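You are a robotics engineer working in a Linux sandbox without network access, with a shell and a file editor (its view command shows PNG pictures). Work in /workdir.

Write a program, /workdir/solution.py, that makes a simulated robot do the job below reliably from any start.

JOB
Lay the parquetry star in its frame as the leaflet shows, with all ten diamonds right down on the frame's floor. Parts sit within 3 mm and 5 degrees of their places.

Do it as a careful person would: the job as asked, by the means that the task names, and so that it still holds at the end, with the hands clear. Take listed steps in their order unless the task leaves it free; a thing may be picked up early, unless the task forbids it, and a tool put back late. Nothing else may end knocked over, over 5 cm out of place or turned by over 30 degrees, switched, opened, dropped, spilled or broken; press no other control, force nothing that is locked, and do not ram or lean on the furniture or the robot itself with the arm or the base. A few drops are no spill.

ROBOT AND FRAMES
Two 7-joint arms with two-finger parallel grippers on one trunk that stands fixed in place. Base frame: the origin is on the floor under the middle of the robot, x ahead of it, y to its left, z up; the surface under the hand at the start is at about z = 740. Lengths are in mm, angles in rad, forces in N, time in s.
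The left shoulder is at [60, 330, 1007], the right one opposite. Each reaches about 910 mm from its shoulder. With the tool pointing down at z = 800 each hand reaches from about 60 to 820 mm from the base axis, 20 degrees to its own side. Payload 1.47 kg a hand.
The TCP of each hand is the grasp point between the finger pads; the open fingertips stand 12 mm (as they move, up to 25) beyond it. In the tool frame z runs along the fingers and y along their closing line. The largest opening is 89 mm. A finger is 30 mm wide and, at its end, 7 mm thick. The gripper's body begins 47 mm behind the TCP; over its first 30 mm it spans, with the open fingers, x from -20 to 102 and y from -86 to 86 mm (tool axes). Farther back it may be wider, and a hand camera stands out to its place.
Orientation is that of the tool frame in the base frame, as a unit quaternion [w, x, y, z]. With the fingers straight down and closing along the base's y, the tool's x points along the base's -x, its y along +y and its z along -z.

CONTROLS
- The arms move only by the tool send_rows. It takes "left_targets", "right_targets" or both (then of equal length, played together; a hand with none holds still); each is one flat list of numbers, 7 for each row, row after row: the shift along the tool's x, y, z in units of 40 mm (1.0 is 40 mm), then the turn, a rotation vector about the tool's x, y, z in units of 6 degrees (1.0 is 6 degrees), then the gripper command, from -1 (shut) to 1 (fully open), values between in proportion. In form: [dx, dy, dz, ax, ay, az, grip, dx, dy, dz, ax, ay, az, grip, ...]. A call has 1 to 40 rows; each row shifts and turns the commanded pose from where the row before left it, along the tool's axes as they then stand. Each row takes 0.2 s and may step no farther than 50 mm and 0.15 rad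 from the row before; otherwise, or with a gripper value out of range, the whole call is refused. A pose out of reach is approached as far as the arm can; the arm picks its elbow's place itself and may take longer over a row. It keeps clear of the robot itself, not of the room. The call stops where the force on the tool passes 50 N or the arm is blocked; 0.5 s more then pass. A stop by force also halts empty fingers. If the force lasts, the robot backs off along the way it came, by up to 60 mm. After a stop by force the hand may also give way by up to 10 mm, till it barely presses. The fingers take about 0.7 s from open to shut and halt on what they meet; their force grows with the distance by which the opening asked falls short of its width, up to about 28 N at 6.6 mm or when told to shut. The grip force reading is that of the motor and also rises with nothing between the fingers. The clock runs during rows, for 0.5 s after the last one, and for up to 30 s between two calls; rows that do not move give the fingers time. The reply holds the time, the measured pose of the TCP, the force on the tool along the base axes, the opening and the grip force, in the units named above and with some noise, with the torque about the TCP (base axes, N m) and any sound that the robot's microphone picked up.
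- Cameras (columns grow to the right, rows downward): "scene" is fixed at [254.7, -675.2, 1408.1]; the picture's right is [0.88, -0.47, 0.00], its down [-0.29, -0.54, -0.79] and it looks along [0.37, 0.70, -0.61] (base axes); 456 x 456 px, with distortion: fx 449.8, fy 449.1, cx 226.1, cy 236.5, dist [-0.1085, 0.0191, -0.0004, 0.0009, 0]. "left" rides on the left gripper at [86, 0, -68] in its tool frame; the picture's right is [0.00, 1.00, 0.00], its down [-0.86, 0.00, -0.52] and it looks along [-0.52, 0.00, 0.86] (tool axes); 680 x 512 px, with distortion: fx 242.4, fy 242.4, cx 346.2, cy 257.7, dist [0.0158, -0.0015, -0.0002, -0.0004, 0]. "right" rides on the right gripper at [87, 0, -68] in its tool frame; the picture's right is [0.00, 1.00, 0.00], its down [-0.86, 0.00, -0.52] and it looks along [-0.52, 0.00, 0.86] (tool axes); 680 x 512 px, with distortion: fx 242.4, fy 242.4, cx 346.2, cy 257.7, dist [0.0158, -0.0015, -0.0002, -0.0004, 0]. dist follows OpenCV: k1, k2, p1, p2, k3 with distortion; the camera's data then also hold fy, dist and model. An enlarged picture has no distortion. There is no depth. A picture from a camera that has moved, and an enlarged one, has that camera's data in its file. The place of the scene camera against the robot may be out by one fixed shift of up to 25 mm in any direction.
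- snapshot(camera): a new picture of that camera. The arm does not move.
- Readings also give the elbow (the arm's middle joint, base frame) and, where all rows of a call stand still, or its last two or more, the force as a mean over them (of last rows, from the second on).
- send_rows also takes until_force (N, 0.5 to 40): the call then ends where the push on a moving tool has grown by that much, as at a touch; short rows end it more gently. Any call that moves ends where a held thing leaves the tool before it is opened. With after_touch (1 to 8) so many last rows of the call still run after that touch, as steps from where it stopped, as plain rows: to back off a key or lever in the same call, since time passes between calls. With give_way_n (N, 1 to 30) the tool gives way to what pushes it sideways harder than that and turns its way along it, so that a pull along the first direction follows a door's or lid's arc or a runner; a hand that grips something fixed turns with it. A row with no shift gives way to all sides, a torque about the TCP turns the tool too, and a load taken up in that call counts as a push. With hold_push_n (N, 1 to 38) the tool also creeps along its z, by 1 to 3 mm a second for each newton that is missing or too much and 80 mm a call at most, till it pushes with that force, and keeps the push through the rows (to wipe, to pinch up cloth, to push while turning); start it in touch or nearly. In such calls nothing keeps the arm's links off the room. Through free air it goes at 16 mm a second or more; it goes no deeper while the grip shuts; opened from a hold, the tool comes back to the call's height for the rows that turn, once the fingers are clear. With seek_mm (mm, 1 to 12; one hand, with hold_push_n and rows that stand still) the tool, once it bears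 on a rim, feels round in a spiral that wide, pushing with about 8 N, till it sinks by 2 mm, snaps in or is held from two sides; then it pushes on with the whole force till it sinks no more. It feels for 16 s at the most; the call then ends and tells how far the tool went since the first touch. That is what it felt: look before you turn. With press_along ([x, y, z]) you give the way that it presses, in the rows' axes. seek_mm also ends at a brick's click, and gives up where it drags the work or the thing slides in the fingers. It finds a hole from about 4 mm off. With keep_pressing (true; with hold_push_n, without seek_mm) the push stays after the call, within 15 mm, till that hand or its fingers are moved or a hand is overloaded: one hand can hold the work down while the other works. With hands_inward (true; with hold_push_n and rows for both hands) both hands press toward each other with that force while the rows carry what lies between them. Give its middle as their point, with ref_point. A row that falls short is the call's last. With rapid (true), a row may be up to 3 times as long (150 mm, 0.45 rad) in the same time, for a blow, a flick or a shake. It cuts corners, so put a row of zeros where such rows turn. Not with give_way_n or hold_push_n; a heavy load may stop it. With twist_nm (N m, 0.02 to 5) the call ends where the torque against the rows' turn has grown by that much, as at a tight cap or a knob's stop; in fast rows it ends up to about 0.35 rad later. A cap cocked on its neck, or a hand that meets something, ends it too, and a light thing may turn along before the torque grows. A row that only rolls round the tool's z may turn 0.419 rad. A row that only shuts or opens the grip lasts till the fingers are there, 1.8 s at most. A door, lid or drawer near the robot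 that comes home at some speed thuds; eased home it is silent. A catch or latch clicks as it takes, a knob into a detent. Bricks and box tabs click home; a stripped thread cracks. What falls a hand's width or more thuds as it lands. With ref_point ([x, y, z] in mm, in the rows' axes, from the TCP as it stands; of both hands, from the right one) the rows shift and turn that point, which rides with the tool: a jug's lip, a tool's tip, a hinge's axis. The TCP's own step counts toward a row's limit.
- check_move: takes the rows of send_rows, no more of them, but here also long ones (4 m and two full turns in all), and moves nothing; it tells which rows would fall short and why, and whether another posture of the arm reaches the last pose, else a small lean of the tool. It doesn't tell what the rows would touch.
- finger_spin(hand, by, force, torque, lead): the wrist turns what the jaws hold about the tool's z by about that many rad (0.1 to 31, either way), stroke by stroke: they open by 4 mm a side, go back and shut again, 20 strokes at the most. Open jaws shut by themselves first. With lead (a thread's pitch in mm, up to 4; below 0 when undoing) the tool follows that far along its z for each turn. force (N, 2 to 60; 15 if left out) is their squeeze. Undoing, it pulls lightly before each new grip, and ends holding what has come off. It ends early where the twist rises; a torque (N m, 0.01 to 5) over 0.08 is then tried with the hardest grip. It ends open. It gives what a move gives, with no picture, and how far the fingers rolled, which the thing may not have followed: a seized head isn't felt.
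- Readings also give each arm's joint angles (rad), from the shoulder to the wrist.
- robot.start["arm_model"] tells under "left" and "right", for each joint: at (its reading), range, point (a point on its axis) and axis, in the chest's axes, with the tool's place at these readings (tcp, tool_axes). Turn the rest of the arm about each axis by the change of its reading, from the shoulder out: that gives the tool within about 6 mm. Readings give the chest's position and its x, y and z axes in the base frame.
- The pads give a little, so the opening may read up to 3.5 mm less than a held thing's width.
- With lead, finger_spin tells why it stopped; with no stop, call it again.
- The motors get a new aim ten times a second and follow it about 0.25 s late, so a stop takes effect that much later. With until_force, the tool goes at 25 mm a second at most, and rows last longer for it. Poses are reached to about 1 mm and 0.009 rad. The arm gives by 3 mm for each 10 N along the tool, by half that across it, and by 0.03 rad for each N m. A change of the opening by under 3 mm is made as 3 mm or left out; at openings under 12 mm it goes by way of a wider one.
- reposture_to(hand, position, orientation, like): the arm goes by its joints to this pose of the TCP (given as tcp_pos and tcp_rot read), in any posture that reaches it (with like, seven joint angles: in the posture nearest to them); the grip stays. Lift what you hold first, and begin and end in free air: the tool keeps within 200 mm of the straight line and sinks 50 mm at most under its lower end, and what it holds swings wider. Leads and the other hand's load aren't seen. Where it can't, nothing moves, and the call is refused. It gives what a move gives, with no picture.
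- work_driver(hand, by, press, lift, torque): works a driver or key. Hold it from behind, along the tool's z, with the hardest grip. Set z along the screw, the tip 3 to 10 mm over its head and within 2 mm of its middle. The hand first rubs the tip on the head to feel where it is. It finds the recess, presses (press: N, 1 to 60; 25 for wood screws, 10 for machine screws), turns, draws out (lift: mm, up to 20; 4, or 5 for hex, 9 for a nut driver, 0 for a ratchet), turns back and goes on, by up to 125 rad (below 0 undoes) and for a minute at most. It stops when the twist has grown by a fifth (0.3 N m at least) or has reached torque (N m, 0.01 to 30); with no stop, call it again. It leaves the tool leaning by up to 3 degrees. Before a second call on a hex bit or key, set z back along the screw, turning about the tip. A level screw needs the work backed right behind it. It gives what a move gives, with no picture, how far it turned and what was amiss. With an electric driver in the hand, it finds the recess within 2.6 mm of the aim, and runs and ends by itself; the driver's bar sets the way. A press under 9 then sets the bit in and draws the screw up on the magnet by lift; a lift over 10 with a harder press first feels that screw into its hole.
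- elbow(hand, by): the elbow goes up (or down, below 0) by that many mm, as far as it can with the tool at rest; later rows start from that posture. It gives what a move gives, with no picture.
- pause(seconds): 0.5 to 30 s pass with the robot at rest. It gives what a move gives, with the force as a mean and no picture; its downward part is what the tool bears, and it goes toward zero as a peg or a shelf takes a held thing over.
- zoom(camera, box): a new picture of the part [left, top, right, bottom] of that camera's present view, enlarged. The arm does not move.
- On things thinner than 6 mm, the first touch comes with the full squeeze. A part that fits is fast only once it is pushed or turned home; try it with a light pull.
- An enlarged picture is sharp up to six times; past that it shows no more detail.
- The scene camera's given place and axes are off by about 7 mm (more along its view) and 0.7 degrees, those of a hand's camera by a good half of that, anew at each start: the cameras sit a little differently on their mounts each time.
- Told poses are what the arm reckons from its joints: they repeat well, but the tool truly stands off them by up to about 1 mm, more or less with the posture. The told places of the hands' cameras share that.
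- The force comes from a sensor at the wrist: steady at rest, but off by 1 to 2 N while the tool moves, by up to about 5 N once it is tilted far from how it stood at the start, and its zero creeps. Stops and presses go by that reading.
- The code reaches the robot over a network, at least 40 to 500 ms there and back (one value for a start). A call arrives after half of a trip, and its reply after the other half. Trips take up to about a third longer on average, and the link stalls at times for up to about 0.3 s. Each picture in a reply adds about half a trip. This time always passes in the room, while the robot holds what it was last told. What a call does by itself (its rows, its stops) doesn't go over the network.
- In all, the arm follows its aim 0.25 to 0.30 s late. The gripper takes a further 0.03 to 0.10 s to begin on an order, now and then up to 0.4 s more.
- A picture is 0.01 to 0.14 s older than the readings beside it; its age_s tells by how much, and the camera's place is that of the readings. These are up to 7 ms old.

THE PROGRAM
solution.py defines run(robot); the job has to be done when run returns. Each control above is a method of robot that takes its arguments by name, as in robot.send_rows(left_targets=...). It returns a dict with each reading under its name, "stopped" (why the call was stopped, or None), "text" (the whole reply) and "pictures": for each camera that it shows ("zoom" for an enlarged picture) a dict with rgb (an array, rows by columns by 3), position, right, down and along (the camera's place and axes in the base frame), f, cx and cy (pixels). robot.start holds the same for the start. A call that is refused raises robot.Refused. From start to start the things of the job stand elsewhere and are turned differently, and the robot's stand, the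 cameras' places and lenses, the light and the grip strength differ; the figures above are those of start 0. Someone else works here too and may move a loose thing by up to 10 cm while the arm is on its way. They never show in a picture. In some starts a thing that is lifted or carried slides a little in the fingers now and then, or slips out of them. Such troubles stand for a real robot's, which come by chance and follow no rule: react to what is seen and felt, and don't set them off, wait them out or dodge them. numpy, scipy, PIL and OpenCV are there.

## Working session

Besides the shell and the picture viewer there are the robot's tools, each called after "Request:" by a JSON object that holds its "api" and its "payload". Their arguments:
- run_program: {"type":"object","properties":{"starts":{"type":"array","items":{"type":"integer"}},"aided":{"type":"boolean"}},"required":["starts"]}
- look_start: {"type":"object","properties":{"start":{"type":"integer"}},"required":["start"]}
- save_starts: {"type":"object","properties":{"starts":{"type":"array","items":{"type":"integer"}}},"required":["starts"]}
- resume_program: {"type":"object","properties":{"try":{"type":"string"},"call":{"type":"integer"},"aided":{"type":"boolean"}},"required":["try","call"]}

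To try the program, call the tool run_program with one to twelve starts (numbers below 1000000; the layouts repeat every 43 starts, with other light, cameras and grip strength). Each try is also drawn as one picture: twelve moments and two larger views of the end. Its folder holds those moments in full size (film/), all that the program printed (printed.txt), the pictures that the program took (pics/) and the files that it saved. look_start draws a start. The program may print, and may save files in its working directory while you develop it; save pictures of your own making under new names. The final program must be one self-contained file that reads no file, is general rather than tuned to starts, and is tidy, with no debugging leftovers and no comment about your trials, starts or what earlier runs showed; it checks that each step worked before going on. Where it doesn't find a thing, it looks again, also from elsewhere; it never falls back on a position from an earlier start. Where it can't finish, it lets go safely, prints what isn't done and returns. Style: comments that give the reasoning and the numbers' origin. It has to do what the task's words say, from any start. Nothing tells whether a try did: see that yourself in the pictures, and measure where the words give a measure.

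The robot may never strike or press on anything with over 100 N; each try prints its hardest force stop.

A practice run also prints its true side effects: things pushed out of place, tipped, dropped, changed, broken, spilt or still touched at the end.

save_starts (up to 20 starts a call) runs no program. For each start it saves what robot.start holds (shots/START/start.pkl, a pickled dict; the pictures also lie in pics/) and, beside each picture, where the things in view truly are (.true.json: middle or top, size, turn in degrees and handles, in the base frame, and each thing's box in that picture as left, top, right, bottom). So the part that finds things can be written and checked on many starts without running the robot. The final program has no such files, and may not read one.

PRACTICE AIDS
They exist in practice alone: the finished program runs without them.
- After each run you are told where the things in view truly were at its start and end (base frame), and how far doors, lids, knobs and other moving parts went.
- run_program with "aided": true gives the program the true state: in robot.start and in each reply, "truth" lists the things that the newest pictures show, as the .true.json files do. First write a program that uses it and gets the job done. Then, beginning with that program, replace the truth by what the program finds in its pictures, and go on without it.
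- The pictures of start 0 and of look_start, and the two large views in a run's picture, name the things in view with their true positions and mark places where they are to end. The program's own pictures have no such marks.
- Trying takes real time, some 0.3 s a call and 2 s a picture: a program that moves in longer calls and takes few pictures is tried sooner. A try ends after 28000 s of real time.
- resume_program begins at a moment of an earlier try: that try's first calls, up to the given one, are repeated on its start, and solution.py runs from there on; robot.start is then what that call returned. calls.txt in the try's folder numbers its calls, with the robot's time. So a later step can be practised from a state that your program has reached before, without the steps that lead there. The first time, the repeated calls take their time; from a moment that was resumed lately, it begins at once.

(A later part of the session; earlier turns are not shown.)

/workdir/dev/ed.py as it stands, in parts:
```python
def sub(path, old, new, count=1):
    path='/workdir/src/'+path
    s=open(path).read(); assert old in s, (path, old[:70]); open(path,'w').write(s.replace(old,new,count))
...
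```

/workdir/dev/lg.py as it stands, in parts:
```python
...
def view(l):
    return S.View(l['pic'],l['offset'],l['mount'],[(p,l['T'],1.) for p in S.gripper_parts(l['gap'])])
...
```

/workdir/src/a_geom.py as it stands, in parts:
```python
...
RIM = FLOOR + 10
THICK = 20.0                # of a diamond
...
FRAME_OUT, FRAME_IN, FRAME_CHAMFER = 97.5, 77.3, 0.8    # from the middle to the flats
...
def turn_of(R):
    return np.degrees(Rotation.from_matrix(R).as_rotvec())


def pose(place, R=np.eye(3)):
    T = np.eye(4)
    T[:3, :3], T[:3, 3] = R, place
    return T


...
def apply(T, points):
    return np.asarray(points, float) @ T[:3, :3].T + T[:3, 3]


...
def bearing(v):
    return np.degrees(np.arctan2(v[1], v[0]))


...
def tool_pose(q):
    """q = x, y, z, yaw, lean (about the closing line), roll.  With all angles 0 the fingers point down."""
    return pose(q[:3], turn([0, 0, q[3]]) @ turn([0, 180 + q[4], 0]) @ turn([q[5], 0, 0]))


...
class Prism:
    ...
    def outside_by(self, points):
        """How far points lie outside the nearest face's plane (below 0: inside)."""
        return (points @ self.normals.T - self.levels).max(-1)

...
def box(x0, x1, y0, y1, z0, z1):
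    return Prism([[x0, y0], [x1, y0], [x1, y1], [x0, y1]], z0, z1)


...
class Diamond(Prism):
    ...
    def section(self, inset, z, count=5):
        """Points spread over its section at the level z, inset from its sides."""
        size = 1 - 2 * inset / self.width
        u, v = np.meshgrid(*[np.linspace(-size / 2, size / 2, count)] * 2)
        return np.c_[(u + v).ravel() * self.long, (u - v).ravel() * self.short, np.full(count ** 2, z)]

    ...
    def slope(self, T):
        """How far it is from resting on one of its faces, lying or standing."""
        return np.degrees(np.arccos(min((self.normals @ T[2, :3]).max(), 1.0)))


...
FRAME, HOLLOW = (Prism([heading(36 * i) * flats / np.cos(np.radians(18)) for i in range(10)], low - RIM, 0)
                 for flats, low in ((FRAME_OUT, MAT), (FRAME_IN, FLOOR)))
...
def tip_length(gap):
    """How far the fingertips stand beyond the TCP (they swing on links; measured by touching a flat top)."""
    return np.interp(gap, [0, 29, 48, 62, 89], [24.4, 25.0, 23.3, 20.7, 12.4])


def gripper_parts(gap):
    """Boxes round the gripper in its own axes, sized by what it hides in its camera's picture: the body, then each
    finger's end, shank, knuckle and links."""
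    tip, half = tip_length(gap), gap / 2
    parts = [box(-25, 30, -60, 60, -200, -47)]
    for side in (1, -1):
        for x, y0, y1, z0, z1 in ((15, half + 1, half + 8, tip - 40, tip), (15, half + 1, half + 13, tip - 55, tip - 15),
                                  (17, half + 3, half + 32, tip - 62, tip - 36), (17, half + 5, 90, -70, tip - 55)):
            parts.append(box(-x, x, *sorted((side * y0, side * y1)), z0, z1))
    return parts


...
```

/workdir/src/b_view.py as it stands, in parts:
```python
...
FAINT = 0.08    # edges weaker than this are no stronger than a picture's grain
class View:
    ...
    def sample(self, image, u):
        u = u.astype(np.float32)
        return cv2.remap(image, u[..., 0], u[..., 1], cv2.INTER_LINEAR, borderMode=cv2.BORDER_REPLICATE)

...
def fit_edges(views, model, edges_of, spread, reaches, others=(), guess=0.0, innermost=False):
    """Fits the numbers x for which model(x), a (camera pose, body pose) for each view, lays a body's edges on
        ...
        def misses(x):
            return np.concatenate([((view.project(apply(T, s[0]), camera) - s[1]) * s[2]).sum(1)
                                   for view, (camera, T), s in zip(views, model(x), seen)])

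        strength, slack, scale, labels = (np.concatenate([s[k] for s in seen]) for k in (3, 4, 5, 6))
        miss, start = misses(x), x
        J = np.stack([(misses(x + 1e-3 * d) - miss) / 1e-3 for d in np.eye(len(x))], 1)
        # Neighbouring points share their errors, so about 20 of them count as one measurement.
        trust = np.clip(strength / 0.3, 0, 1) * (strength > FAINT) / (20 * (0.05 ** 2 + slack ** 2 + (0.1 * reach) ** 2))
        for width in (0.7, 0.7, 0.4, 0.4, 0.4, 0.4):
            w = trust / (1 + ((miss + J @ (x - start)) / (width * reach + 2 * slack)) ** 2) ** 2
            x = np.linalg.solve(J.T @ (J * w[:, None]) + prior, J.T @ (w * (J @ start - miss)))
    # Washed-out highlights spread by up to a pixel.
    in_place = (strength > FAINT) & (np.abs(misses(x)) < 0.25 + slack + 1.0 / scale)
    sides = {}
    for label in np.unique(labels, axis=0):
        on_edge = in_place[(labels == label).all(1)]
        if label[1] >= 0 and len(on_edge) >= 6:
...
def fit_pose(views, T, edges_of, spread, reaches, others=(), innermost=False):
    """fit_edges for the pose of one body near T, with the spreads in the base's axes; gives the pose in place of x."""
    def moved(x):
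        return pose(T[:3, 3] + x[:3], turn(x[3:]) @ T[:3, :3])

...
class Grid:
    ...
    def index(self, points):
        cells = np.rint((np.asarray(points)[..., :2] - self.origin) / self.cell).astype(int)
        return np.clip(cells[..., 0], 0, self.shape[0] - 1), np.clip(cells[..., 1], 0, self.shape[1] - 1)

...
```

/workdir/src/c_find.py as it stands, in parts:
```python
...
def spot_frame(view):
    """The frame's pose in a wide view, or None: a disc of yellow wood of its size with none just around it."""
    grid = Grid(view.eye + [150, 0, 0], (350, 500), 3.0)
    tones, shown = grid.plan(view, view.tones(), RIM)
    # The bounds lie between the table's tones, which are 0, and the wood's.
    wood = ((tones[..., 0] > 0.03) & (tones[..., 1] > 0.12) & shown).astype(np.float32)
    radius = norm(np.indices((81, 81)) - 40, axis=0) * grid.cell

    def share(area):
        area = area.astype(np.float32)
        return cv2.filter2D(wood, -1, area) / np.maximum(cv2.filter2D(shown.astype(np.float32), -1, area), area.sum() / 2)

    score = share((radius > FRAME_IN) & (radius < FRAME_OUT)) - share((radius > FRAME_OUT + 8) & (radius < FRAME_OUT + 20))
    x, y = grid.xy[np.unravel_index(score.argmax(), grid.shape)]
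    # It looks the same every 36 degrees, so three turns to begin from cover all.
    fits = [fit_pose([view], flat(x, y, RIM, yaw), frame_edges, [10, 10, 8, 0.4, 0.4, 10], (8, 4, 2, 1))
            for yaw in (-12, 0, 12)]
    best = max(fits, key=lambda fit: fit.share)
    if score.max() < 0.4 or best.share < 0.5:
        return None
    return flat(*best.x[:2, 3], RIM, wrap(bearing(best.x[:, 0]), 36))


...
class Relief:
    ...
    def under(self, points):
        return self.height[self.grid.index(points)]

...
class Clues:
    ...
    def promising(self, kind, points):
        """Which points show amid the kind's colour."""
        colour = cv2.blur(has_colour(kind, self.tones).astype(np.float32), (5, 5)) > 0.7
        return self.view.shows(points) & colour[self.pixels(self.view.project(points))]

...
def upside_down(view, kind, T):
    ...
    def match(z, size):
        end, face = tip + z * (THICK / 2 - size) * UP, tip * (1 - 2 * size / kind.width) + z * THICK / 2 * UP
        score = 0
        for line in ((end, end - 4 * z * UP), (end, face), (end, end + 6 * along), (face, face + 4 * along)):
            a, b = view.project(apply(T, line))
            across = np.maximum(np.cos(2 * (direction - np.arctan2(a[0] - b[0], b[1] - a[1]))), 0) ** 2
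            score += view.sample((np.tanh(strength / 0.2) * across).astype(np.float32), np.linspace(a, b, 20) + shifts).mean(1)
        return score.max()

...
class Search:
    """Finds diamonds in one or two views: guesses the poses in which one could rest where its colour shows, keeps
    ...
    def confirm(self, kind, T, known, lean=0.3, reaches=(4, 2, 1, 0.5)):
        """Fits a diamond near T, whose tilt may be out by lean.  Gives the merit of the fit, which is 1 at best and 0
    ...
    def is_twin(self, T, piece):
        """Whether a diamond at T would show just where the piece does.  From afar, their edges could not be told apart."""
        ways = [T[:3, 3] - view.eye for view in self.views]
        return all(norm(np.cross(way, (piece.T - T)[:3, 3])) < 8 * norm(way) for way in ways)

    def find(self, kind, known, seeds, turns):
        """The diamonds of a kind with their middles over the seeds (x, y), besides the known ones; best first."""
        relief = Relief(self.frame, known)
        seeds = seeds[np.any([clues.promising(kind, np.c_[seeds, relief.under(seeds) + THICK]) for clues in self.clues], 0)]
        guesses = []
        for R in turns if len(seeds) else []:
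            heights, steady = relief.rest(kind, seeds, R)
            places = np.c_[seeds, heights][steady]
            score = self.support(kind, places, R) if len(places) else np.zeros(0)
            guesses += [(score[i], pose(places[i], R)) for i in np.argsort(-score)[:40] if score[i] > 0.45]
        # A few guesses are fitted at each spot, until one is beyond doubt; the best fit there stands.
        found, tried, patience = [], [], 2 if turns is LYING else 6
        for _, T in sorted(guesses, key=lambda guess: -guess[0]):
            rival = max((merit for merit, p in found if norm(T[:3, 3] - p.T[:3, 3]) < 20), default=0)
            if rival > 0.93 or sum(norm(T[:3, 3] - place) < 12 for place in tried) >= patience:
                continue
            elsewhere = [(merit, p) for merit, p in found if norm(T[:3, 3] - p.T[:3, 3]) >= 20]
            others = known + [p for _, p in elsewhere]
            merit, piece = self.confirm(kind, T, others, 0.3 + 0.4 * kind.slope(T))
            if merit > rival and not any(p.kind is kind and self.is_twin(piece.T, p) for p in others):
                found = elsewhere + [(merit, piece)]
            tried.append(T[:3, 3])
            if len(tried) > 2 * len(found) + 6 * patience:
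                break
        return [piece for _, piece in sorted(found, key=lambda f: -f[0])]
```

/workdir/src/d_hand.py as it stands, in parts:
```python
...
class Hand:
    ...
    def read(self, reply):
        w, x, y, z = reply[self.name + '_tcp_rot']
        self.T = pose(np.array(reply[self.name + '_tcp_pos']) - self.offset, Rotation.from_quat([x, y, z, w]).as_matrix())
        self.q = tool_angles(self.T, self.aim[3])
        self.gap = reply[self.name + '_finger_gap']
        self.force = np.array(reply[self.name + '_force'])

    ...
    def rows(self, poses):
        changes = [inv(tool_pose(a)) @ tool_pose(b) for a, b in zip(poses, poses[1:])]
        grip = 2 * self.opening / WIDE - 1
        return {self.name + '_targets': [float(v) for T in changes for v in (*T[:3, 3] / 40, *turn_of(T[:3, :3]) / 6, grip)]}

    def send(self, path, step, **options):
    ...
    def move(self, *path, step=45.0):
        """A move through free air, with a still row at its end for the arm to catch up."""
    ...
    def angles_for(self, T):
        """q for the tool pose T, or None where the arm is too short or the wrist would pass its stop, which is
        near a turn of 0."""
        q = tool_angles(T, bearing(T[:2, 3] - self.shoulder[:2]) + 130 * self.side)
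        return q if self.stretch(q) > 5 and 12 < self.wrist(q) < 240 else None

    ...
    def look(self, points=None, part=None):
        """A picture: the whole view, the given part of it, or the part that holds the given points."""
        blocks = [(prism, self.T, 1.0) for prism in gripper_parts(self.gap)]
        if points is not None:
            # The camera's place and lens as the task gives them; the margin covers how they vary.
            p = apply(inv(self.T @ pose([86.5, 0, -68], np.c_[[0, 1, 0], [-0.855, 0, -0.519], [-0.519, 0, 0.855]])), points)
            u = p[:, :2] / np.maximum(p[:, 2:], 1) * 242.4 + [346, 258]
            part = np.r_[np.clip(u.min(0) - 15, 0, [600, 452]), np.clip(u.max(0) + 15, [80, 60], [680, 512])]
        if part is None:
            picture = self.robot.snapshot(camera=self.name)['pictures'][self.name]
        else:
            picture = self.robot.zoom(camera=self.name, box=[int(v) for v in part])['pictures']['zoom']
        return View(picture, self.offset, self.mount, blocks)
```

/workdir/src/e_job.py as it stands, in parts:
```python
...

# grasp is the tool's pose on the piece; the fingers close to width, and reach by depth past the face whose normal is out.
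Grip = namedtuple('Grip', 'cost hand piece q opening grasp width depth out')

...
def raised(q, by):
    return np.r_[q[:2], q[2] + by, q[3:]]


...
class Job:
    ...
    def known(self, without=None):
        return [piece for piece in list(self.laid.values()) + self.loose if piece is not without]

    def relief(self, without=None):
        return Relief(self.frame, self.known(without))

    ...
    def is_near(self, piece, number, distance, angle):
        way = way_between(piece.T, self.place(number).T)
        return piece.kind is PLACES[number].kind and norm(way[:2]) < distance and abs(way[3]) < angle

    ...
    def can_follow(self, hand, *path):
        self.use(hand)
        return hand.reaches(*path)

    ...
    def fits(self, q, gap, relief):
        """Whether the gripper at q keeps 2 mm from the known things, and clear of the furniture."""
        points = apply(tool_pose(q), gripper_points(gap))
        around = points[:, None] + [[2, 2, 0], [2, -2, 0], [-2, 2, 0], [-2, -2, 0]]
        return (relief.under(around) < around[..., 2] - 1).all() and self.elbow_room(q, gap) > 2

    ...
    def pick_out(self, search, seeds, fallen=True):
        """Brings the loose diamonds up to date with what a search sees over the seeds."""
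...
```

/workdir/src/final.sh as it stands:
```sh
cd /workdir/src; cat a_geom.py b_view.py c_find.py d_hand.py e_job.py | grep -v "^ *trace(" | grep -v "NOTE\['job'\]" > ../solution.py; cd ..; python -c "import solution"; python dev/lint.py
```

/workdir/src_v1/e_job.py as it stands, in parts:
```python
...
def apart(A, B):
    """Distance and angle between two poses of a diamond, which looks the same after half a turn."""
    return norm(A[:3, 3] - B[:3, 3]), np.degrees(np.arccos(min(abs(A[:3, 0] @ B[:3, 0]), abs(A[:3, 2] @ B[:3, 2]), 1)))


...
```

```bash
cd /workdir && sed -n 1000,1310p solution.py
```

```text
        for yaw, z, behind in ((140, 900, 0), (80, 845, 10), (20, 930, 70)):
            yaw = (yaw + 7 * self.setbacks) * hand.side
            hand.move([*(middle + 40 * back - behind * heading(yaw)), z, yaw, 0, 0])
            views.append(hand.look(apply(self.frame, FRAME.corners * 1.1)))
        share, mount, frame = fit_mount(views, self.frame)
        if share < 0.8:
            raise Trouble('the %s camera could not be calibrated' % hand.name)
        if any(other.calibrated for other in self.hands):
            hand.shift_axes(frame[:3, 3] - self.frame[:3, 3])
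        else:
            self.frame, self.grid = frame, Relief(frame, []).grid
            self.bare = np.abs(apply(inv(frame), self.grid.points(RIM))[..., :2]).max(2) < MAT_HALF + 4
            self.free, self.room = self.bare.copy(), np.zeros(self.grid.shape)
        hand.mount, hand.calibrated = mount, True

    def frame_in(self, view, pieces):
        """The frame as this very picture shows it, which takes out the errors of the arm's present posture; they
        are about 1 mm.  Two sides are enough to fix it.  None if it is not there."""
        others = [(kind, T, 1.5) for kind, T in pieces]
        fit = fit_pose([view], self.frame, frame_edges, [1.5, 1.5, 0.7, 0.15, 0.15, 0.7], (2.2, 1, 0.5, 0.4), others)
        if fit.share < 0.97:
            # It is loose on its mat, and may have been pushed a little.
            pushed = fit_pose([view], self.frame, frame_edges, [4, 4, 0.7, 0.15, 0.15, 1.5], (6, 3, 1.5, 0.7, 0.4), others)
            fit = pushed if pushed.share > fit.share + 0.03 else fit
        return flat(*fit.x[:2, 3], RIM, bearing(fit.x[:, 0])) if fit.share > 0.6 and fit.sides >= 2 else None

    def look_down(self, middle, half, z, yaw=15.0):
        """A picture of the table within half of middle, by the nearer hand, from the height z."""
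        if abs(middle[1]) > 130:
            self.use(self.hands[int(middle[1] < 0)])
        hand = self.hand
        # The fingers hide what lies more than 40 degrees ahead of the camera, which is 86 mm behind the TCP.
        q = np.r_[middle, z, 0, 0, 0]
        q[3] = bearing(middle - hand.shoulder[:2]) + yaw * hand.side
        q[:2] -= (0.3 * (z - TABLE) - 45) * heading(q[3])
        while hand.stretch(q) < 15:
            q[:2] += 10 * heading(bearing(hand.shoulder[:2] - q[:2]))
        hand.opening = WIDE
        self.travel(q)
        return hand.look([[*(middle + np.multiply(half, [a, b])), TABLE] for a in (-1, 1) for b in (-1, 1)])

    def pick_out(self, search, seeds, fallen=True):
        """Brings the loose diamonds up to date with what a search sees over the seeds."""
        self.loose = [p for p in self.loose if norm(seeds - p.T[:2, 3], axis=1).min(initial=np.inf) > 5
                      or not search.views[0].shows(apply(p.T, p.kind.corners)).all()
                      or search.confirm(p.kind, p.T, self.known(p))[0]]
        for turns, kind in product((LYING, FALLEN) if fallen else (LYING,), (BROAD, SLIM)):
            if self.missing(kind):
                self.loose += search.find(kind, self.known(), seeds, turns)[:self.missing(kind)]

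    def take_in(self, view, fallen=True):
        """Brings the diamonds round the frame and the map of the free table up to date with a picture."""
        search, cells = Search([view], self.frame), self.grid.points(TABLE)
        self.bare |= bare_table(view, search.clues[0].tones, self.grid)
        # A diamond is an island in the bare table, or is on the mat; the furniture's clutter is not searched.
        ground = cv2.morphologyEx(self.bare.astype(np.uint8), cv2.MORPH_CLOSE, disc(25)) > 0
        seeds = Grid(view.eye, (420, 420), 3.5).xy.reshape(-1, 2)
        self.pick_out(search, seeds[ground[self.grid.index(seeds)] & (norm(seeds - self.frame[:2, 3], axis=1) > 115)], fallen)
        self.free |= self.bare
        for kind, T in self.loose:
            # The table under and just behind a diamond, with the sharp part of its shadow, is no furniture.
            near = np.abs(self.grid.xy - T[:2, 3]).max(2) < 90
            self.free[near] |= kind.hides(apply(inv(T), view.eye), apply(inv(T), cells[near]), 5.0)
        furniture = cv2.morphologyEx((~self.free).astype(np.uint8), cv2.MORPH_OPEN, disc(6))
        self.room = ndimage.distance_transform_edt(furniture == 0) * self.grid.cell

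    def survey_side(self, side, shift=0.0):
        self.use(self.hands[side < 0])
        middle = self.frame[:2, 3] + [-40, side * (230 + shift)]
        self.take_in(self.look_down(middle, (260, 230), 1060, 15 + shift / 4 + 12 * (self.setbacks % 3)), bool(shift))

    def prepare(self):
        """Does what is still left of getting to know the scene."""
        if not any(hand.calibrated for hand in self.hands):
            for hand in self.hands:
                hand.go_home()
            self.frame = self.find_frame()
        for hand in sorted(self.hands, key=lambda hand: hand is not self.hand):
            if not hand.calibrated:
                self.calibrate(hand)
                self.survey_side(hand.side)

    def seek(self):
        """Looks for missing diamonds: where one was last seen, over the frame, on both sides, then from elsewhere."""
        middle, yaw = self.frame[:2, 3], 15 + 35 * (self.setbacks % 3)
        looks = [lambda: self.take_in(self.look_down(self.last_seen, (170, 170), 960, yaw)),
                 lambda: self.inspect(25), lambda: self.survey_side(1), lambda: self.survey_side(-1),
                 lambda: self.take_in(self.look_down(middle - [230, 0], (200, 280), 1060)),
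                 lambda: self.survey_side(1, 120), lambda: self.survey_side(-1, 120), lambda: self.inspect(50)]
        for look in looks[self.last_seen is None:]:
            if not self.missing(BROAD, SLIM):
                break
            look()

    def look_at_star(self, yaw, first):
        """A picture of the frame, with its camera put where the frame shows it to be.  A shift of over 2 mm is more
        than the arm's error, so the first picture of a set takes that as the frame's new place."""
        view = self.look_down(self.frame[:2, 3], (135, 135), 915, yaw)
        frame = self.frame_in(view, self.known())
        if frame is None:
            moved = spot_frame(self.look_down(self.frame[:2, 3], (250, 250), 1000))
            self.frame = self.frame if moved is None else moved
            raise Trouble('the frame is not where it was')
        if first and norm((frame - self.frame)[:2, 3]) > 2:
            self.frame = frame
        view.T = self.frame @ inv(frame) @ view.T
        return view

    def inspect(self, turned=0.0):
        """Looks at the star, from another side after each setback.  A place counts as filled only while its diamond
        is seen to lie in it.  Where something is amiss, a second view tells heights and tilts."""
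        yaw = 25 + (turned + 25 * self.setbacks) % 75
        views = [self.look_at_star(yaw, True)]
        if not self.missing(BROAD, SLIM) and not self.check_laid(Search(views, self.frame)):
            return
        search = Search(views + [self.look_at_star(yaw + 110, False)], self.frame)
        seeds = Grid(self.frame[:2, 3], (130, 130), 3.0).xy.reshape(-1, 2)
        # A fallen diamond is found first, as it may hide laid ones.
        self.pick_out(search, seeds)
        for piece in self.check_laid(search):
            self.forget(piece)
            self.pick_out(search, seeds)

    def check_laid(self, search):
        """Notes where the laid diamonds lie now, and gives those that are not in their places."""
        gone = []
        for number, piece in list(self.laid.items()):
            kind, T = self.place(number)
            others = occluders(self.frame, self.known(piece))
            if any(view.shows(apply(T, kind.section(2, THICK / 2)), others).mean() < 0.6 for view in search.views):
                continue
            # Of the two edges of a dark joint, the inner one is this diamond's own.
            fit = fit_pose(search.views, T, kind.top_edges, [3, 3, 0.2, 0.1, 0.1, 4], (3, 2, 1.5), others, innermost=True)
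            colour = search.coloured(kind, fit.x, others)
            if fit.share > 0.7 and colour > 0.5:
                self.laid[number] = Piece(kind, fit.x)
            else:
                gone.append(piece)
        return gone

    # ---- planning

    def failures(self, q):
        return sum(norm(q[:2] - other[:2]) < 15 and norm(q[3:] - other[3:]) < 15 for other in self.tried)

    def grips(self, piece, leans, depths, relief):
        """The ways to take a piece, best first.  Deep grips, upright tools, room for the fingers and an arm well within
        its reach are best; here and below, each drawback costs as much as so many degrees of lean."""
        (kind, T), found = piece, []
        top = kind.upper_part(T)
        if (relief.under(top) > top[:, 2] + 2 * CORE).any():
            return found
        faces = [(face, pad) for face, pad in product(range(6), repeat=2)
                 if (face < 4) != (pad < 4) and kind.normals[face] @ T[2, :3] > 0.6]
        for hand, (face, pad), lean, depth in product(self.hands, faces, leans, depths):
            # A leaning fingertip has one corner lower than its middle; that corner stays 3 mm over the table.
            width = 2 * kind.levels[pad]
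            reach = min(depth - min(abs(lean), 8) / 8, THICK - 3 - 15 * np.sin(np.radians(abs(lean))))
            grasp = grasp_pose(kind, face, pad, lean, reach)
            q = hand.angles_for(T @ grasp)
            if q is None or hand.stretch(raised(q, 80)) < 3 or self.failures(q) > 1:
                continue
            # Set down at a slant, a deep or leaning grip on its flat faces would bring the lower finger on the table.
            if face < 4 and (depth > 9 or abs(lean) > 12):
                continue
            for extra, cost in ((16, 0), (8, 10)):
                if self.fits(q, width + extra, relief):
                    cost += (norm(q[4:]) + 100 / depth - 100 / depths[0] + 3 * (hand is not self.hand) + 20 * (face < 4)
                             + max(20 - hand.stretch(q), 0) / 4 + max(15 - self.elbow_room(q, width + extra), 0) / 2
                             + 8 * self.failures(q))
                    found.append(Grip(cost, hand, piece, q, width + extra, grasp, width, reach, kind.normals[face]))
                    break
        return sorted(found, key=lambda grip: grip.cost)

    def release_height(self, kind, T, grasp, relief):
        """How far over its pose T a diamond has to be let go for the opening fingers to clear its neighbours."""
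        tips = np.concatenate([gripper_points(kind.width + extra)[:28] for extra in (2, 10)])
        tips = apply(T @ grasp, np.c_[tips[:, :2], np.full(len(tips), tip_length(kind.width))])
        return max((relief.under(tips) + 0.7 - tips[:, 2]).max(), 0.0)

    def lay_plans(self, piece, number, relief):
        """The ways to bring a piece to its place in one grip, as (cost, grip, q at the place)."""
        plans = []
        for grip, half_turn in product(self.grips(piece, (0, 4, -4, 8, -8), LAY_DEPTHS, relief), (0, 180)):
            T = nudge(self.place(number).T, [0, 0, 0, 0, 0, half_turn])
            q = grip.hand.angles_for(T @ grip.grasp)
            if q is not None and self.elbow_room(q, piece.kind.width + 10) > 2:
                height = self.release_height(piece.kind, T, grip.grasp, relief)
                if height < RIM - FLOOR - 1.2:
                    plans.append((grip.cost + max(25 - grip.hand.stretch(q), 0) / 3 + abs(grip.hand.wrist(q) - 100) / 60
                                  + abs(q[3] - grip.q[3]) / 60 + height / 2, grip, q))
        return plans

    def parking_place(self, kind, grasp, number):
        """A pose on the free table at which the working hand can set a diamond down; if possible, one from which
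        it can then go to the place of that number in one grip."""
        hand, relief = self.hand, self.relief()
        taken = ndimage.distance_transform_edt(relief.height <= TABLE) * self.grid.cell
        spots = Grid(self.frame[:2, 3], (280, 280), 35.0).xy.reshape(-1, 2)
        spots = spots[(taken[self.grid.index(spots)] > 62) & (self.room[self.grid.index(spots)] > 60)]
        found, release = [], release_pose(kind, grasp)
        for spot in sorted(spots, key=lambda spot: norm(spot - self.frame[:2, 3] + [190, 0])):
            for yaw in sorted(range(0, 360, 30), key=lambda yaw: abs(wrap(yaw + bearing(-grasp[:2, 0]) - hand.aim[3]))):
                T, lying = flat(*spot, 0, yaw) @ release, Piece(kind, flat(*spot, TABLE + THICK / 2, yaw))
                q = hand.angles_for(T @ grasp)
                if q is None or not self.fits(raised(q, 4), hand.gap + 8, relief):
                    continue
                found.append((T, q))
                if number is None or any(plan[0] < 20 for plan in self.lay_plans(lying, number, relief)):
                    if hand.reaches(raised(q, 60), q):
                        return T, q
                    found.pop()
            if len(found) > 30:
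                break
        if not found:
            raise Trouble('there is no room to set a diamond down')
        return found[0]

    def presses(self, piece, relief):
        """The ways to set the shut fingertips on a piece, over its middle, as (cost, hand, q), best first.  They
        measure 30 by 14 mm, so along a slim diamond they touch nothing else."""
        (kind, T), found = piece, []
        top = T[:3, 3] + UP / (kind.normals @ T[2, :3] / kind.levels).max()
        for hand, angle, lean in product(self.hands, range(0, 360, 30), (0, 10, -10, 20, -20)):
            R = tool_pose([0, 0, 0, bearing(T[:, 0]) + angle, lean, 0])[:3, :3]
            # A leaning fingertip bears on one edge, 15 mm from its middle; that edge goes to the middle.
            q = hand.angles_for(pose(top - R @ [-15 * np.sign(lean), 0, tip_length(0)], R))
            if q is not None and self.fits(raised(q, 3), 0, relief):
                found.append((abs(lean) + max(12 - self.elbow_room(q, 0), 0) + 15 * (kind is SLIM and angle % 180 > 0)
                              + max(12 - hand.stretch(raised(q, 45)), 0) + 8 * self.failures(q)
                              + (abs(q[3] - hand.aim[3]) / 60 if hand is self.hand else 12), hand, q))
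        return sorted(found, key=lambda press: press[0])

    def slide_path(self, piece, hand, q, relief):
        """The shortest path, in steps of 10 mm, along which a fingertip at q can draw a hemmed-in diamond to where it
        can be gripped, as shifts (x, y); or None.  It cannot climb even the mat's edge."""
        kind, T = piece
        foot = apply(T, kind.section(-2, -THICK / 2, 9))
        paths, queue, handy = {(0, 0): []}, [(0, 0)], set()
        for last in queue:
            ground = np.maximum(relief.under(foot[:, :2] + last), foot[:, 2])
            for step in sorted(product((-10, 0, 10), repeat=2), key=norm):
                shift = (last[0] + step[0], last[1] + step[1])
                end = q + np.r_[shift, 3, 0, 0, 0]
                if (shift in paths or norm(shift) > 170 or (relief.under(foot[:, :2] + shift) > ground + 1).any()
                        or hand.angles_for(tool_pose(end)) is None or not self.fits(end, 0, relief)):
                    continue
                paths[shift] = paths[last] + [shift]
                queue.append(shift)
                # It may lag behind the fingertip, so it goes one step farther than needed.
                if self.grips(Piece(kind, pose([*shift, 0]) @ T), (0, 10, -10), (9.0,), relief):
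                    if last in handy:
                        return paths[shift]
                    handy.add(shift)
        return None

    # ---- handling

    def look_again(self, piece, q):
        """Looks at a piece from just over q, as somebody may have moved it.  Gives it as it lies now."""
        self.tried.append(q)
        self.travel(raised(q, 75))
        view = self.hand.look(apply(piece.T, piece.kind.corners * [1.5, 2, 1]))
        self.forget(piece)
        merit, seen = Search([view], self.frame).confirm(piece.kind, piece.T, self.known(), 0.3 + 0.1 * piece.kind.slope(piece.T),
                                                         (8, 4, 2, 1, 0.5))
        if not merit:
            raise Trouble('a %s diamond is not where it was seen' % piece.kind.name)
        if tilt_of(seen.T) > 2:
            return seen
        # Lying flat, it rests on a level known by touch, which is surer than its size in the picture.
        levels = self.relief().under(apply(seen.T, piece.kind.section(3, 0))) + THICK / 2
        level = min(levels, key=lambda level: abs(level - seen.T[2, 3]))
        return Piece(piece.kind, flat(*seen.T[:2, 3], level if abs(level - seen.T[2, 3]) < 2.5 else seen.T[2, 3],
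                                      bearing(seen.T[:, 0])))

    def pick(self, grip):
        hand = grip.hand
        self.use(hand)
        hand.opening = grip.opening
        kind, T = self.look_again(grip.piece, grip.q)
        q = tool_angles(T @ grip.grasp, hand.aim[3])
        # The fingertips stop 8 mm over its top, and go the rest of the way under a force limit.
        hand.move(q + np.r_[(grip.depth + 8) * T[:3, :3] @ grip.out, 0, 0, 0])
        if hand.send([q, q], 2.0, until_force=4.0):
            raise Trouble('the fingers met something on their way down')
        if abs(hand.q[2] - q[2]) > 0.6:
            hand.move(raised(q, q[2] - hand.q[2]))
        hand.grip(0.0)
        if abs(hand.gap - grip.width) > 2.5:
            hand.grip(grip.opening)
            raise Trouble('the fingers did not close on the sides of the diamond')
        # The pads have centred and squared it; along and across their faces it is where it lay.
        lying = inv(hand.T) @ T
        hand.held = Piece(kind, pose([lying[0, 3], 0, lying[2, 3]], inv(grip.grasp)[:3, :3]))
        hand.move(raised(hand.aim, max(self.relief().height.max() + 12 - apply(T, kind.corners)[:, 2].min(), 12)), step=12.0)
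        T = hand.T @ hand.held.T
        if grip.width == THICK and upside_down(hand.look(apply(T, kind.corners)), kind, T):
            hand.held = Piece(kind, nudge(hand.held.T, [0, 0, 0, 180, 0, 0]))

    def set_down(self, number=None):
        """Puts the held diamond on the free table."""
        hand, (kind, in_hand) = self.hand, self.hand.held
        T, q = self.parking_place(kind, inv(in_hand), number)
        self.travel(np.r_[q[:2], max(hand.aim[2], q[2] + 40), q[3:]], step=25.0)
        if not hand.feel(q[2] + 8, 4.0, 4.0):
            hand.feel(q[2] - 7)
        if hand.q[2] > q[2] + 15:
            self.room[norm(self.grid.xy - T[:2, 3], axis=2) < 70] = 10
            raise Trouble('something lies where the diamond was to be set down')
        self.last_seen = T[:2, 3] = (hand.T @ in_hand)[:2, 3]
```

```bash
cd /workdir && sed -n 1310,1600p solution.py
```

```text
        self.last_seen = T[:2, 3] = (hand.T @ in_hand)[:2, 3]
        self.let_go()
        if tilt_of(T) < 2:
            self.loose.append(Piece(kind, T))

    def let_go(self):
        """Opens by 4 mm a side and draws the fingers straight out."""
        hand = self.hand
        hand.held = None
        hand.grip(hand.gap + 8)
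        clear = hand.aim - np.r_[18 * hand.T[:3, 2], 0, 0, 0]
        hand.move(clear, raised(clear, 30), step=12.0)

    def measure_held(self, view):
        """Measures how the diamond sits in the fingers; tells whether it is still fit to be laid."""
        hand, (kind, in_hand) = self.hand, self.hand.held
        # Where the pads cover the top's chamfer, its edge would seem to lie farther in.
        end = tip_length(hand.gap)
        depth = end - in_hand[2, 3] + THICK / 2
        pads = [(box(-16, 16, *sorted((s * (hand.gap / 2 - 3), s * (hand.gap / 2 + 3))), end - depth - 3, end), hand.T, 0.0)
                for s in (1, -1)]
        camera, tip = view.T, pose([0, 0, end - depth / 2])

        def moved(x):
            return nudge(tip, x) @ inv(tip) @ in_hand

        def fitted(start, spread):
            fit = fit_edges([view], lambda x: [(camera, hand.T @ moved(start + x))], kind.edges, spread, (2, 1, 0.5, 0.4), pads)
            return fit._replace(x=start + fit.x)

        # Between the pads it can sink and tip.  One picture tells that only to about 0.5 mm and 1 degree, so it is
        # taken to sit as it did unless another pose shows clearly better.
        fit = fitted(np.zeros(6), [1.5, 1, 0.4, 0.2, 0.3, 1])
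        if fit.weight < 0.97:
            slid = max((fitted(np.array([0, 0, sunk, 0, tipped, 0]), [2, 1, 2, 0.3, 3, 1])
                        for sunk, tipped in product((-3, 0, 3, 6), (-12, -4, 0, 4, 12))),
                       key=lambda fit: fit.weight - abs(fit.x[4]) / 100)
            fit = slid if slid.weight > fit.weight + 0.03 else fit
        if fit.weight > 0.7:
            hand.held = Piece(kind, moved(fit.x))
        return fit.weight > 0.7 and abs(fit.x[4]) < 6 and depth - fit.x[2] > 1.5

    def way_in(self, number):
        """The direction, in the frame's axes, in which the diamond of this place bears on its laid neighbours."""
        kind, T = PLACES[number]
        normals = kind.normals[:4] @ T[:3, :3].T
        beside = apply(T, (kind.corners[:4] + np.roll(kind.corners[:4], -1, 0)) * [0.5, 0.5, 0]) + 3 * normals
        way = sum((normals[PLACES[n].kind.outside_by(apply(inv(PLACES[n].T), beside)) < 0].sum(0) for n in self.laid),
                  np.zeros(3))
        return way / max(norm(way), 1e-6)

    def lay(self, number, q):
        """Lowers the held diamond into its place and lets go."""
        hand, kind = self.hand, self.hand.held.kind
        way = self.way_in(number)
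        across = np.cross(UP, way) if way.any() else PLACES[number].T[:3, 1]
        self.travel(raised(q, max(HOVER, hand.aim[2] - q[2])), step=25.0)
        for shift in ((0.3, 0), (1.0, 0), (0.5, 0.9), (0.5, -0.9), (-0.4, 0)):
            view = hand.look(part=[166, 125, 526, 396])
            if not self.measure_held(view):
                raise Trouble('the diamond has slid in the fingers')
            carried = Piece(kind, hand.T @ hand.held.T)
            frame = self.frame_in(view, self.known() + [carried])
            if frame is None:
                raise Trouble('the frame is not where it was')
            T = frame @ PLACES[number].T
            if T[:3, 0] @ carried.T[:3, 0] < 0:
                T = nudge(T, [0, 0, 0, 0, 0, 180])
            q = tool_angles(T @ inv(hand.held.T), hand.aim[3])
            height = self.release_height(kind, T, inv(hand.held.T), self.relief())

            def over(inward, sideways, up):
                return q + np.r_[frame[:3, :3] @ (inward * way + sideways * across) + up * UP, 0, 0, 0]

            # It comes down 3 mm away from its neighbours to just over the rim, and then moves up to them: that
            # squares them up, and its foot cannot catch on their tops.
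            hand.move(over(-3, 0, THICK + 4), step=10.0)
            if not hand.feel(q[2] + RIM - FLOOR + 3, 3.0, 2.0):
                hand.settle(over(*shift, RIM - FLOOR + 3))
                touched = hand.feel(q[2] + (height or -1.0), 2.5, 0.8)
                if hand.q[2] - q[2] < max(height + 1.2, 3.0) or not touched:
                    return self.let_go()
            hand.move(over(-1, 0, HOVER), step=12.0)
        raise Trouble('the diamond does not go into its place')

    def press(self, piece, number):
        """Brings a diamond that lies in or nearly in its place home with the shut fingers, and checks by the height
        of their touch that it is down."""
        self.forget(piece)
        place = self.place(number)
        for _, hand, q in self.presses(piece, self.relief())[:6]:
            if self.can_follow(hand, raised(q, 45), q):
                break
        else:
            raise Trouble('no fingertip gets at the %s diamond in the frame' % piece.kind.name)
        level = q[2] + TOPS - apply(tool_pose(q), gripper_points(0))[:, 2].min()
        way = way_between(piece.T, place.T)[:2]
        if not self.is_near(piece, number, np.inf, 2.0):
            # A fingertip cannot turn it, but drawn 1 mm farther, against its neighbours, it is squared up by them.
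            way += (self.frame[:3, :3] @ self.way_in(number))[:2]
        hand.opening = 0.0
        self.travel(raised(q, 45), step=25.0)
        hand.move(raised(q, 16), step=10.0)
        for radius in (1.5, 2.5, None):
            touched = hand.feel(level - 8, 3.0 if way.any() else 5.0)
            left = hand.q[2] - level
            if not touched or radius is None or (left < 1.5 and not way.any()):
                break
            # One that is caught on an edge is also worked round a little, till it drops in.
            hand.drag([way] + [way + radius * heading(a) for a in range(0, 360, 30) if left >= 1.5] + [way], 1.0)
            way = np.zeros(2)
            hand.move(raised(hand.aim, 6))
        hand.move(raised(hand.aim, 45), step=15.0)
        if not touched or abs(left) > 1.5:
            raise Trouble('the %s diamond is not down on the floor of the frame' % piece.kind.name)
        self.laid[number] = place
        self.inspect()

    def shove(self, piece, number):
        """Pushes a diamond that has landed on the rim in from outside, by its foot, as a push on its top would tip
        it into the hollow and wedge it.  Tells whether there was a way to."""
        kind, T = self.place(number)
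        out = heading(bearing(T[:2, 3] - self.frame[:2, 3]))
        foot, home = (apply(at, kind.corners[4:])[:, :2] for at in (piece.T, T))
        if piece.T[2, 3] < T[2, 3] + 2 or (foot - home).mean(0) @ out < 1.5:
            return False
        # The narrow side of the fingertips lies 15 mm from their middle.  It starts 5 mm off and ends 1 mm in.
        corner = foot[np.argmax(foot @ out)]
        way = np.r_[((home @ out).max() - corner @ out - 6) * out, 0, 0, 0, 0]
        for hand, half_turn in product(sorted(self.hands, key=lambda hand: hand is not self.hand), (0, 180)):
            q = hand.angles_for(tool_pose([*(corner + 20 * out), RIM + 2 + tip_length(0), bearing(out) + half_turn, 0, 0]))
            if q is None or not self.fits(q, 0, self.relief(piece)) or not self.can_follow(hand, raised(q, 60), q, q + way):
                continue
            self.forget(piece)
            hand.opening = 0.0
            self.travel(raised(q, 60), step=25.0)
            hand.move(raised(q, 32), step=15.0)
            if not hand.feel(q[2], 3.0, 3.0):
                hand.send([q + way] * 2, 0.8, until_force=4.0)
            hand.move(hand.aim + np.r_[4 * out, 0, 0, 0, 0], raised(q, 60), step=10.0)
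            self.inspect()
            return True
        return False

    def coax(self, piece, number):
        self.coaxed[number] += 1
        if not self.shove(piece, number):
            self.press(piece, number)

    def slide(self, piece, q, path):
        """Draws a diamond over the table under the shut fingers."""
        hand = self.hand
        hand.opening = 0.0
        q = q + np.r_[self.look_again(piece, q).T[:2, 3] - piece.T[:2, 3], 0, 0, 0, 0]
        hand.move(raised(q, 16), step=12.0)
        if hand.feel(q[2] - 7):
            hand.drag(path, 4.0)
        hand.move(raised(hand.aim, 45), step=15.0)
        self.last_seen = hand.q[:2]

    # ---- choosing what to do

    def try_to_lay(self, pieces, number):
        plans = [plan for piece in pieces if piece.kind is PLACES[number].kind and tilt_of(piece.T) < 2
                 for plan in self.lay_plans(piece, number, self.relief(piece))]
        for _, grip, q in sorted(plans, key=lambda plan: plan[0])[:8]:
            if self.can_follow(grip.hand, raised(grip.q, 75), grip.q, raised(q, HOVER), q):
                self.pick(grip)
                self.lay(number, q)
                self.press(self.place(number), number)
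                return True
        return False

    def try_to_fetch(self, pieces, number, depths):
        """Brings one of the pieces to a handier spot on the table, with the tool leaning if need be."""
        grips = [grip for piece in pieces
                 for grip in self.grips(piece, (0, 6, -6, 12, -12, 18, -18, 24, -24), depths, self.relief(piece))]
        for grip in sorted(grips, key=lambda grip: grip.cost)[:12]:
            if self.can_follow(grip.hand, raised(grip.q, 75), grip.q):
                self.pick(grip)
                self.set_down(number if grip.piece.kind is PLACES[number].kind else None)
                return True
        return False

    def try_to_slide(self, pieces):
        for piece in pieces:
            relief = self.relief(piece)
            for _, hand, q in self.presses(piece, relief)[:6]:
                path = self.slide_path(piece, hand, q, relief)
                if path and self.can_follow(hand, raised(q, 75), q, q + np.r_[path[-1], 0, 0, 0, 0]):
                    self.slide(piece, q, path)
                    return True
        return False

    def try_to_coax(self, pieces, numbers, distance, angle, attempts):
        for piece, number in product(pieces, numbers):
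            if self.is_near(piece, number, distance, angle) and self.coaxed[number] < attempts:
                self.coax(piece, number)
                return True
        return False

    def advance(self):
        """Does the next thing towards the finished star; tells whether there was any."""
        strays = [p for p in self.loose
                  if FRAME.outside_by(apply(inv(self.frame), apply(p.T, p.kind.section(3, 0))) * [1, 1, 0]).min() < 1e-6]
        # Laid diamonds are kept within 60 % of the 3 mm and 5 degrees allowed; the rest covers the measuring.
        for number, piece in self.laid.items():
            if not strays and not self.is_near(piece, number, 1.8, 3.0) and self.coaxed[number] < 4:
                if self.coaxed[number] % 2 and not self.is_near(piece, number, np.inf, 3.0):
                    self.coaxed[number] += 1
                    if self.try_to_lay([piece], number):
                        return True
                self.coax(piece, number)
                return True
        empty = [number for number in range(10) if number not in self.laid]
        if not empty:
            return False
        number, kind = empty[0], PLACES[empty[0]].kind
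        pieces = strays or [piece for piece in self.loose if piece.kind is kind]
        if (self.try_to_coax([p for p in strays if p.T[2, 3] < FLOOR + THICK / 2 + 2], [number], 8, 4, 2)
                or (len(strays) < 2 and self.try_to_lay(pieces, number))
                or self.try_to_fetch(pieces, number, FETCH_DEPTHS)
                or self.try_to_coax(strays, empty, 20, 30, 5)
                or self.try_to_fetch(pieces, number, (4.0,))
                or self.try_to_slide(pieces)):
            return True
        for piece in pieces:
            self.forget(piece)
        self.tried, self.coaxed = [], Counter()
        raise Trouble('no %s diamond can be taken' % kind.name)

    def recover(self):
        """Gets the working hand up and empty from whatever went wrong, and looks at the star if it was near."""
        hand = self.hand
        if hand.q[2] < TOPS + 120:
            self.last_seen = hand.q[:2]
        if hand.q[2] < TOPS + 50:
            hand.move(hand.at_height(TOPS + 55), step=12.0)
        if hand.held:
            self.set_down()
        if hand.calibrated and self.last_seen is not None and norm(self.last_seen - self.frame[:2, 3]) < 150:
            self.inspect()

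    def work(self):
        """Goes on until the star is done, or has not grown through 15 setbacks."""
        upset, most = False, 0
        for _ in range(150):
            try:
                if upset:
                    self.recover()
                upset = False
                self.prepare()
                self.seek()
                if not self.advance():
                    return
            except self.troubles as trouble:
                print('Trying again:', trouble)
                upset, self.setbacks = True, self.setbacks + 1
                if self.setbacks >= 15:
                    return
            if len(self.laid) > most:
                most, self.setbacks, self.tried, self.coaxed = len(self.laid), 0, [], Counter()

    def leave(self):
        """Puts down what is still held, if need be right where the hand is, takes the hands away, and says how the
        job stands."""
        for attempt in range(4):
            try:
                if self.hand.held and attempt < 2:
                    self.set_down()
                elif self.hand.held:
                    self.hand.feel(TABLE, 3.0, 3.0)
                    self.let_go()
                self.park()
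                break
            except self.troubles as trouble:
                print('While leaving:', trouble)
        undone = [number + 1 for number in range(10) if number not in self.laid or not self.is_near(self.laid[number], number, 3, 5)]
        print('Not done: no diamond lies true in places %s.' % undone if undone else 'The star is laid.')


def run(robot):
    job = Job(robot)
    job.work()
    job.leave()
```

```bash
cd /workdir && cp -r src src_v5 && cp solution.py /tmp/solution_before.py && cat dev/ed.py && PYTHONPATH=dev python - <<'EOF'
from ed import sub
sub('a_geom.py', """        for x, y0, y1, z0, z1 in ((15, half + 1, half + 8, tip - 40, tip), (15, half + 1, half + 13, tip - 55, tip - 15),
                                  (17, half + 3, half + 32, tip - 62, tip - 36), (17, half + 5, 90, -70, tip - 55)):
""", """        for x, y0, y1, z0, z1 in ((15, half + 1, half + 8, tip - 40, tip),
                                  (15, half + 1, half + 13, tip - 55, tip - 15),
                                  (17, half + 3, half + 32, tip - 62, tip - 36),
                                  (17, half + 5, 90, -70, tip - 55)):
""")
sub('b_view.py', """        trust = np.clip(strength / 0.3, 0, 1) * (strength > FAINT) / (20 * (0.05 ** 2 + slack ** 2 + (0.1 * reach) ** 2))
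""", """        variance = 20 * (0.05 ** 2 + slack ** 2 + (0.1 * reach) ** 2)
        trust = np.clip(strength / 0.3, 0, 1) * (strength > FAINT) / variance
""")
sub('c_find.py', """        return cv2.filter2D(wood, -1, area) / np.maximum(cv2.filter2D(shown.astype(np.float32), -1, area), area.sum() / 2)
""", """        in_view = cv2.filter2D(shown.astype(np.float32), -1, area)
        return cv2.filter2D(wood, -1, area) / np.maximum(in_view, area.sum() / 2)
""")
sub('c_find.py', """    score = share((radius > FRAME_IN) & (radius < FRAME_OUT)) - share((radius > FRAME_OUT + 8) & (radius < FRAME_OUT + 20))
""", """    score = (share((radius > FRAME_IN) & (radius < FRAME_OUT))
             - share((radius > FRAME_OUT + 8) & (radius < FRAME_OUT + 20)))
""")
sub('c_find.py', """            score += view.sample((np.tanh(strength / 0.2) * across).astype(np.float32), np.linspace(a, b, 20) + shifts).mean(1)
""", """            lines = (np.tanh(strength / 0.2) * across).astype(np.float32)
            score += view.sample(lines, np.linspace(a, b, 20) + shifts).mean(1)
""")
sub('c_find.py', '''        """Whether a diamond at T would show just where the piece does.  From afar, their edges could not be told apart."""
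''', '''        """Whether a diamond at T would show just where the piece does.  From afar, their edges would look alike."""
''')
sub('c_find.py', """        seeds = seeds[np.any([clues.promising(kind, np.c_[seeds, relief.under(seeds) + THICK]) for clues in self.clues], 0)]
""", """        tops = np.c_[seeds, relief.under(seeds) + THICK]
        seeds = seeds[np.any([clues.promising(kind, tops) for clues in self.clues], 0)]
""")
sub('d_hand.py', """        self.T = pose(np.array(reply[self.name + '_tcp_pos']) - self.offset, Rotation.from_quat([x, y, z, w]).as_matrix())
""", """        place = np.array(reply[self.name + '_tcp_pos']) - self.offset
        self.T = pose(place, Rotation.from_quat([x, y, z, w]).as_matrix())
""")
sub('d_hand.py', """        return {self.name + '_targets': [float(v) for T in changes for v in (*T[:3, 3] / 40, *turn_of(T[:3, :3]) / 6, grip)]}
""", """        numbers = [float(v) for T in changes for v in (*T[:3, 3] / 40, *turn_of(T[:3, :3]) / 6, grip)]
        return {self.name + '_targets': numbers}
""")
sub('d_hand.py', """            p = apply(inv(self.T @ pose([86.5, 0, -68], np.c_[[0, 1, 0], [-0.855, 0, -0.519], [-0.519, 0, 0.855]])), points)
""", """            camera = self.T @ pose([86.5, 0, -68], np.c_[[0, 1, 0], [-0.855, 0, -0.519], [-0.519, 0, 0.855]])
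            p = apply(inv(camera), points)
""")
sub('e_job.py', """# grasp is the tool's pose on the piece; the fingers close to width, and reach by depth past the face whose normal is out.
""", """# A way to take a piece.  grasp is the tool's pose on it; the fingers close to width, and reach by depth past the face
# whose normal is out.
""")
sub('e_job.py', """            pushed = fit_pose([view], self.frame, frame_edges, [4, 4, 0.7, 0.15, 0.15, 1.5], (6, 3, 1.5, 0.7, 0.4), others)
""", """            pushed = fit_pose([view], self.frame, frame_edges, [4, 4, 0.7, 0.15, 0.15, 1.5], (6, 3, 1.5, 0.7, 0.4),
                              others)
""")
sub('e_job.py', """        self.pick_out(search, seeds[ground[self.grid.index(seeds)] & (norm(seeds - self.frame[:2, 3], axis=1) > 115)], fallen)
""", """        seeds = seeds[ground[self.grid.index(seeds)] & (norm(seeds - self.frame[:2, 3], axis=1) > 115)]
        self.pick_out(search, seeds, fallen)
""")
sub('e_job.py', """            fit = fit_pose(search.views, T, kind.top_edges, [3, 3, 0.2, 0.1, 0.1, 4], (3, 2, 1.5), others, innermost=True)
""", """            fit = fit_pose(search.views, T, kind.top_edges, [3, 3, 0.2, 0.1, 0.1, 4], (3, 2, 1.5), others,
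                           innermost=True)
""")
sub('e_job.py', """        merit, seen = Search([view], self.frame).confirm(piece.kind, piece.T, self.known(), 0.3 + 0.1 * piece.kind.slope(piece.T),
                                                         (8, 4, 2, 1, 0.5))
""", """        lean = 0.3 + 0.1 * piece.kind.slope(piece.T)
        merit, seen = Search([view], self.frame).confirm(piece.kind, piece.T, self.known(), lean, (8, 4, 2, 1, 0.5))
""")
sub('e_job.py', """        hand.move(raised(hand.aim, max(self.relief().height.max() + 12 - apply(T, kind.corners)[:, 2].min(), 12)), step=12.0)
""", """        lift = max(self.relief().height.max() + 12 - apply(T, kind.corners)[:, 2].min(), 12)
        hand.move(raised(hand.aim, lift), step=12.0)
""")
sub('e_job.py', """        pads = [(box(-16, 16, *sorted((s * (hand.gap / 2 - 3), s * (hand.gap / 2 + 3))), end - depth - 3, end), hand.T, 0.0)
                for s in (1, -1)]
""", """        pads = [(box(-16, 16, y - 3, y + 3, end - depth - 3, end), hand.T, 0.0) for y in (hand.gap / 2, -hand.gap / 2)]
""")
sub('e_job.py', """            fit = fit_edges([view], lambda x: [(camera, hand.T @ moved(start + x))], kind.edges, spread, (2, 1, 0.5, 0.4), pads)
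""", """            fit = fit_edges([view], lambda x: [(camera, hand.T @ moved(start + x))], kind.edges, spread,
                            (2, 1, 0.5, 0.4), pads)
""")
sub('e_job.py', """            q = hand.angles_for(tool_pose([*(corner + 20 * out), RIM + 2 + tip_length(0), bearing(out) + half_turn, 0, 0]))
            if q is None or not self.fits(q, 0, self.relief(piece)) or not self.can_follow(hand, raised(q, 60), q, q + way):
""", """            start = [*(corner + 20 * out), RIM + 2 + tip_length(0), bearing(out) + half_turn, 0, 0]
            q = hand.angles_for(tool_pose(start))
            if (q is None or not self.fits(q, 0, self.relief(piece))
                    or not self.can_follow(hand, raised(q, 60), q, q + way)):
""")
sub('e_job.py', """        strays = [p for p in self.loose
                  if FRAME.outside_by(apply(inv(self.frame), apply(p.T, p.kind.section(3, 0))) * [1, 1, 0]).min() < 1e-6]
""", """        # Diamonds that lie loose in or on the frame come first, as they are in the way.
        back = inv(self.frame)
        strays = [p for p in self.loose
                  if FRAME.outside_by(apply(back, apply(p.T, p.kind.section(3, 0))) * [1, 1, 0]).min() < 1e-6]
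""")
sub('e_job.py', """        undone = [number + 1 for number in range(10) if number not in self.laid or not self.is_near(self.laid[number], number, 3, 5)]
""", """        undone = [number + 1 for number in range(10)
                  if number not in self.laid or not self.is_near(self.laid[number], number, 3, 5)]
""")
EOF
tail -c 200 src/b_view.py | cat -A | tail -5; head -3 src/c_find.py | cat -A; tail -3 src/c_find.py | cat -A; head -3 src/d_hand.py | cat -A
```

```text
def sub(path, old, new, count=1):
    path='/workdir/src/'+path
    s=open(path).read(); assert old in s, (path, old[:70]); open(path,'w').write(s.replace(old,new,count))
def between(path, start, end, new):
    path='/workdir/src/'+path
    s=open(path).read(); i=s.index(start); j=s.index(end,i) if end else len(s); open(path,'w').write(s[:i]+new+s[j:])
the level z, and which of its cells the view shows."""$
        points = self.points(z)$
        return view.sample(image, view.project(points)), view.shows(points.reshape(-1, 3)).reshape(self.shape)$
$
$
$
# ------------------------------------------------------------------------------------------- finding the things$
$
            if len(tried) > 2 * len(found) + 6 * patience:$
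                break$
        return [piece for _, piece in sorted(found, key=lambda f: -f[0])]$
$
# ------------------------------------------------------------------------------------------------------- hands$
$
```

```bash
cd /workdir && python - <<'EOF'
for f in ('a_geom.py','b_view.py','c_find.py','d_hand.py','e_job.py'):
    s=open('src/'+f).read().strip('\n')
    open('src/'+f,'w').write(s+('\n' if f=='e_job.py' else '\n\n\n'))
EOF
sh src/final.sh; diff /tmp/solution_before.py solution.py | grep -c '^[<>]'; grep -n -B3 -A2 '^# -----' solution.py | cat -A | cut -c1-60 | head -50; grep -n -i 'open(\|truth\|debug\|trace\|start [0-9]\|trial\|TODO' solution.py; md5sum solution.py
```

```text
1615 lines
72
40-    """A step did not end as planned; the job looks round
41-$
42-$
43:# -------------------------------------------------------
44-$
45-def turn(degrees):$
--$
253-    return np.array([(x, side * y, z) for x0, x1, y, z i
254-$
255-$
256:# ------------------------------------------------------
257-$
258-FAINT = 0.08    # edges weaker than this are no stronger
--$
441-        return view.sample(image, view.project(points)),
442-$
443-$
444:# ------------------------------------------------------
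445-$
446-def spot_frame(view):$
--$
698-        return [piece for _, piece in sorted(found, key=
699-$
700-$
701:# ------------------------------------------------------
702-$
703-WIDE = 88.8     # the fully open gap$
--$
863-        return View(picture, self.offset, self.mount, bl
864-$
865-$
866:# ------------------------------------------------------
867-$
868-HIGH = TABLE + 215      # the hands start above this lev
77cd977791d73043f552696a927649ba  solution.py
```

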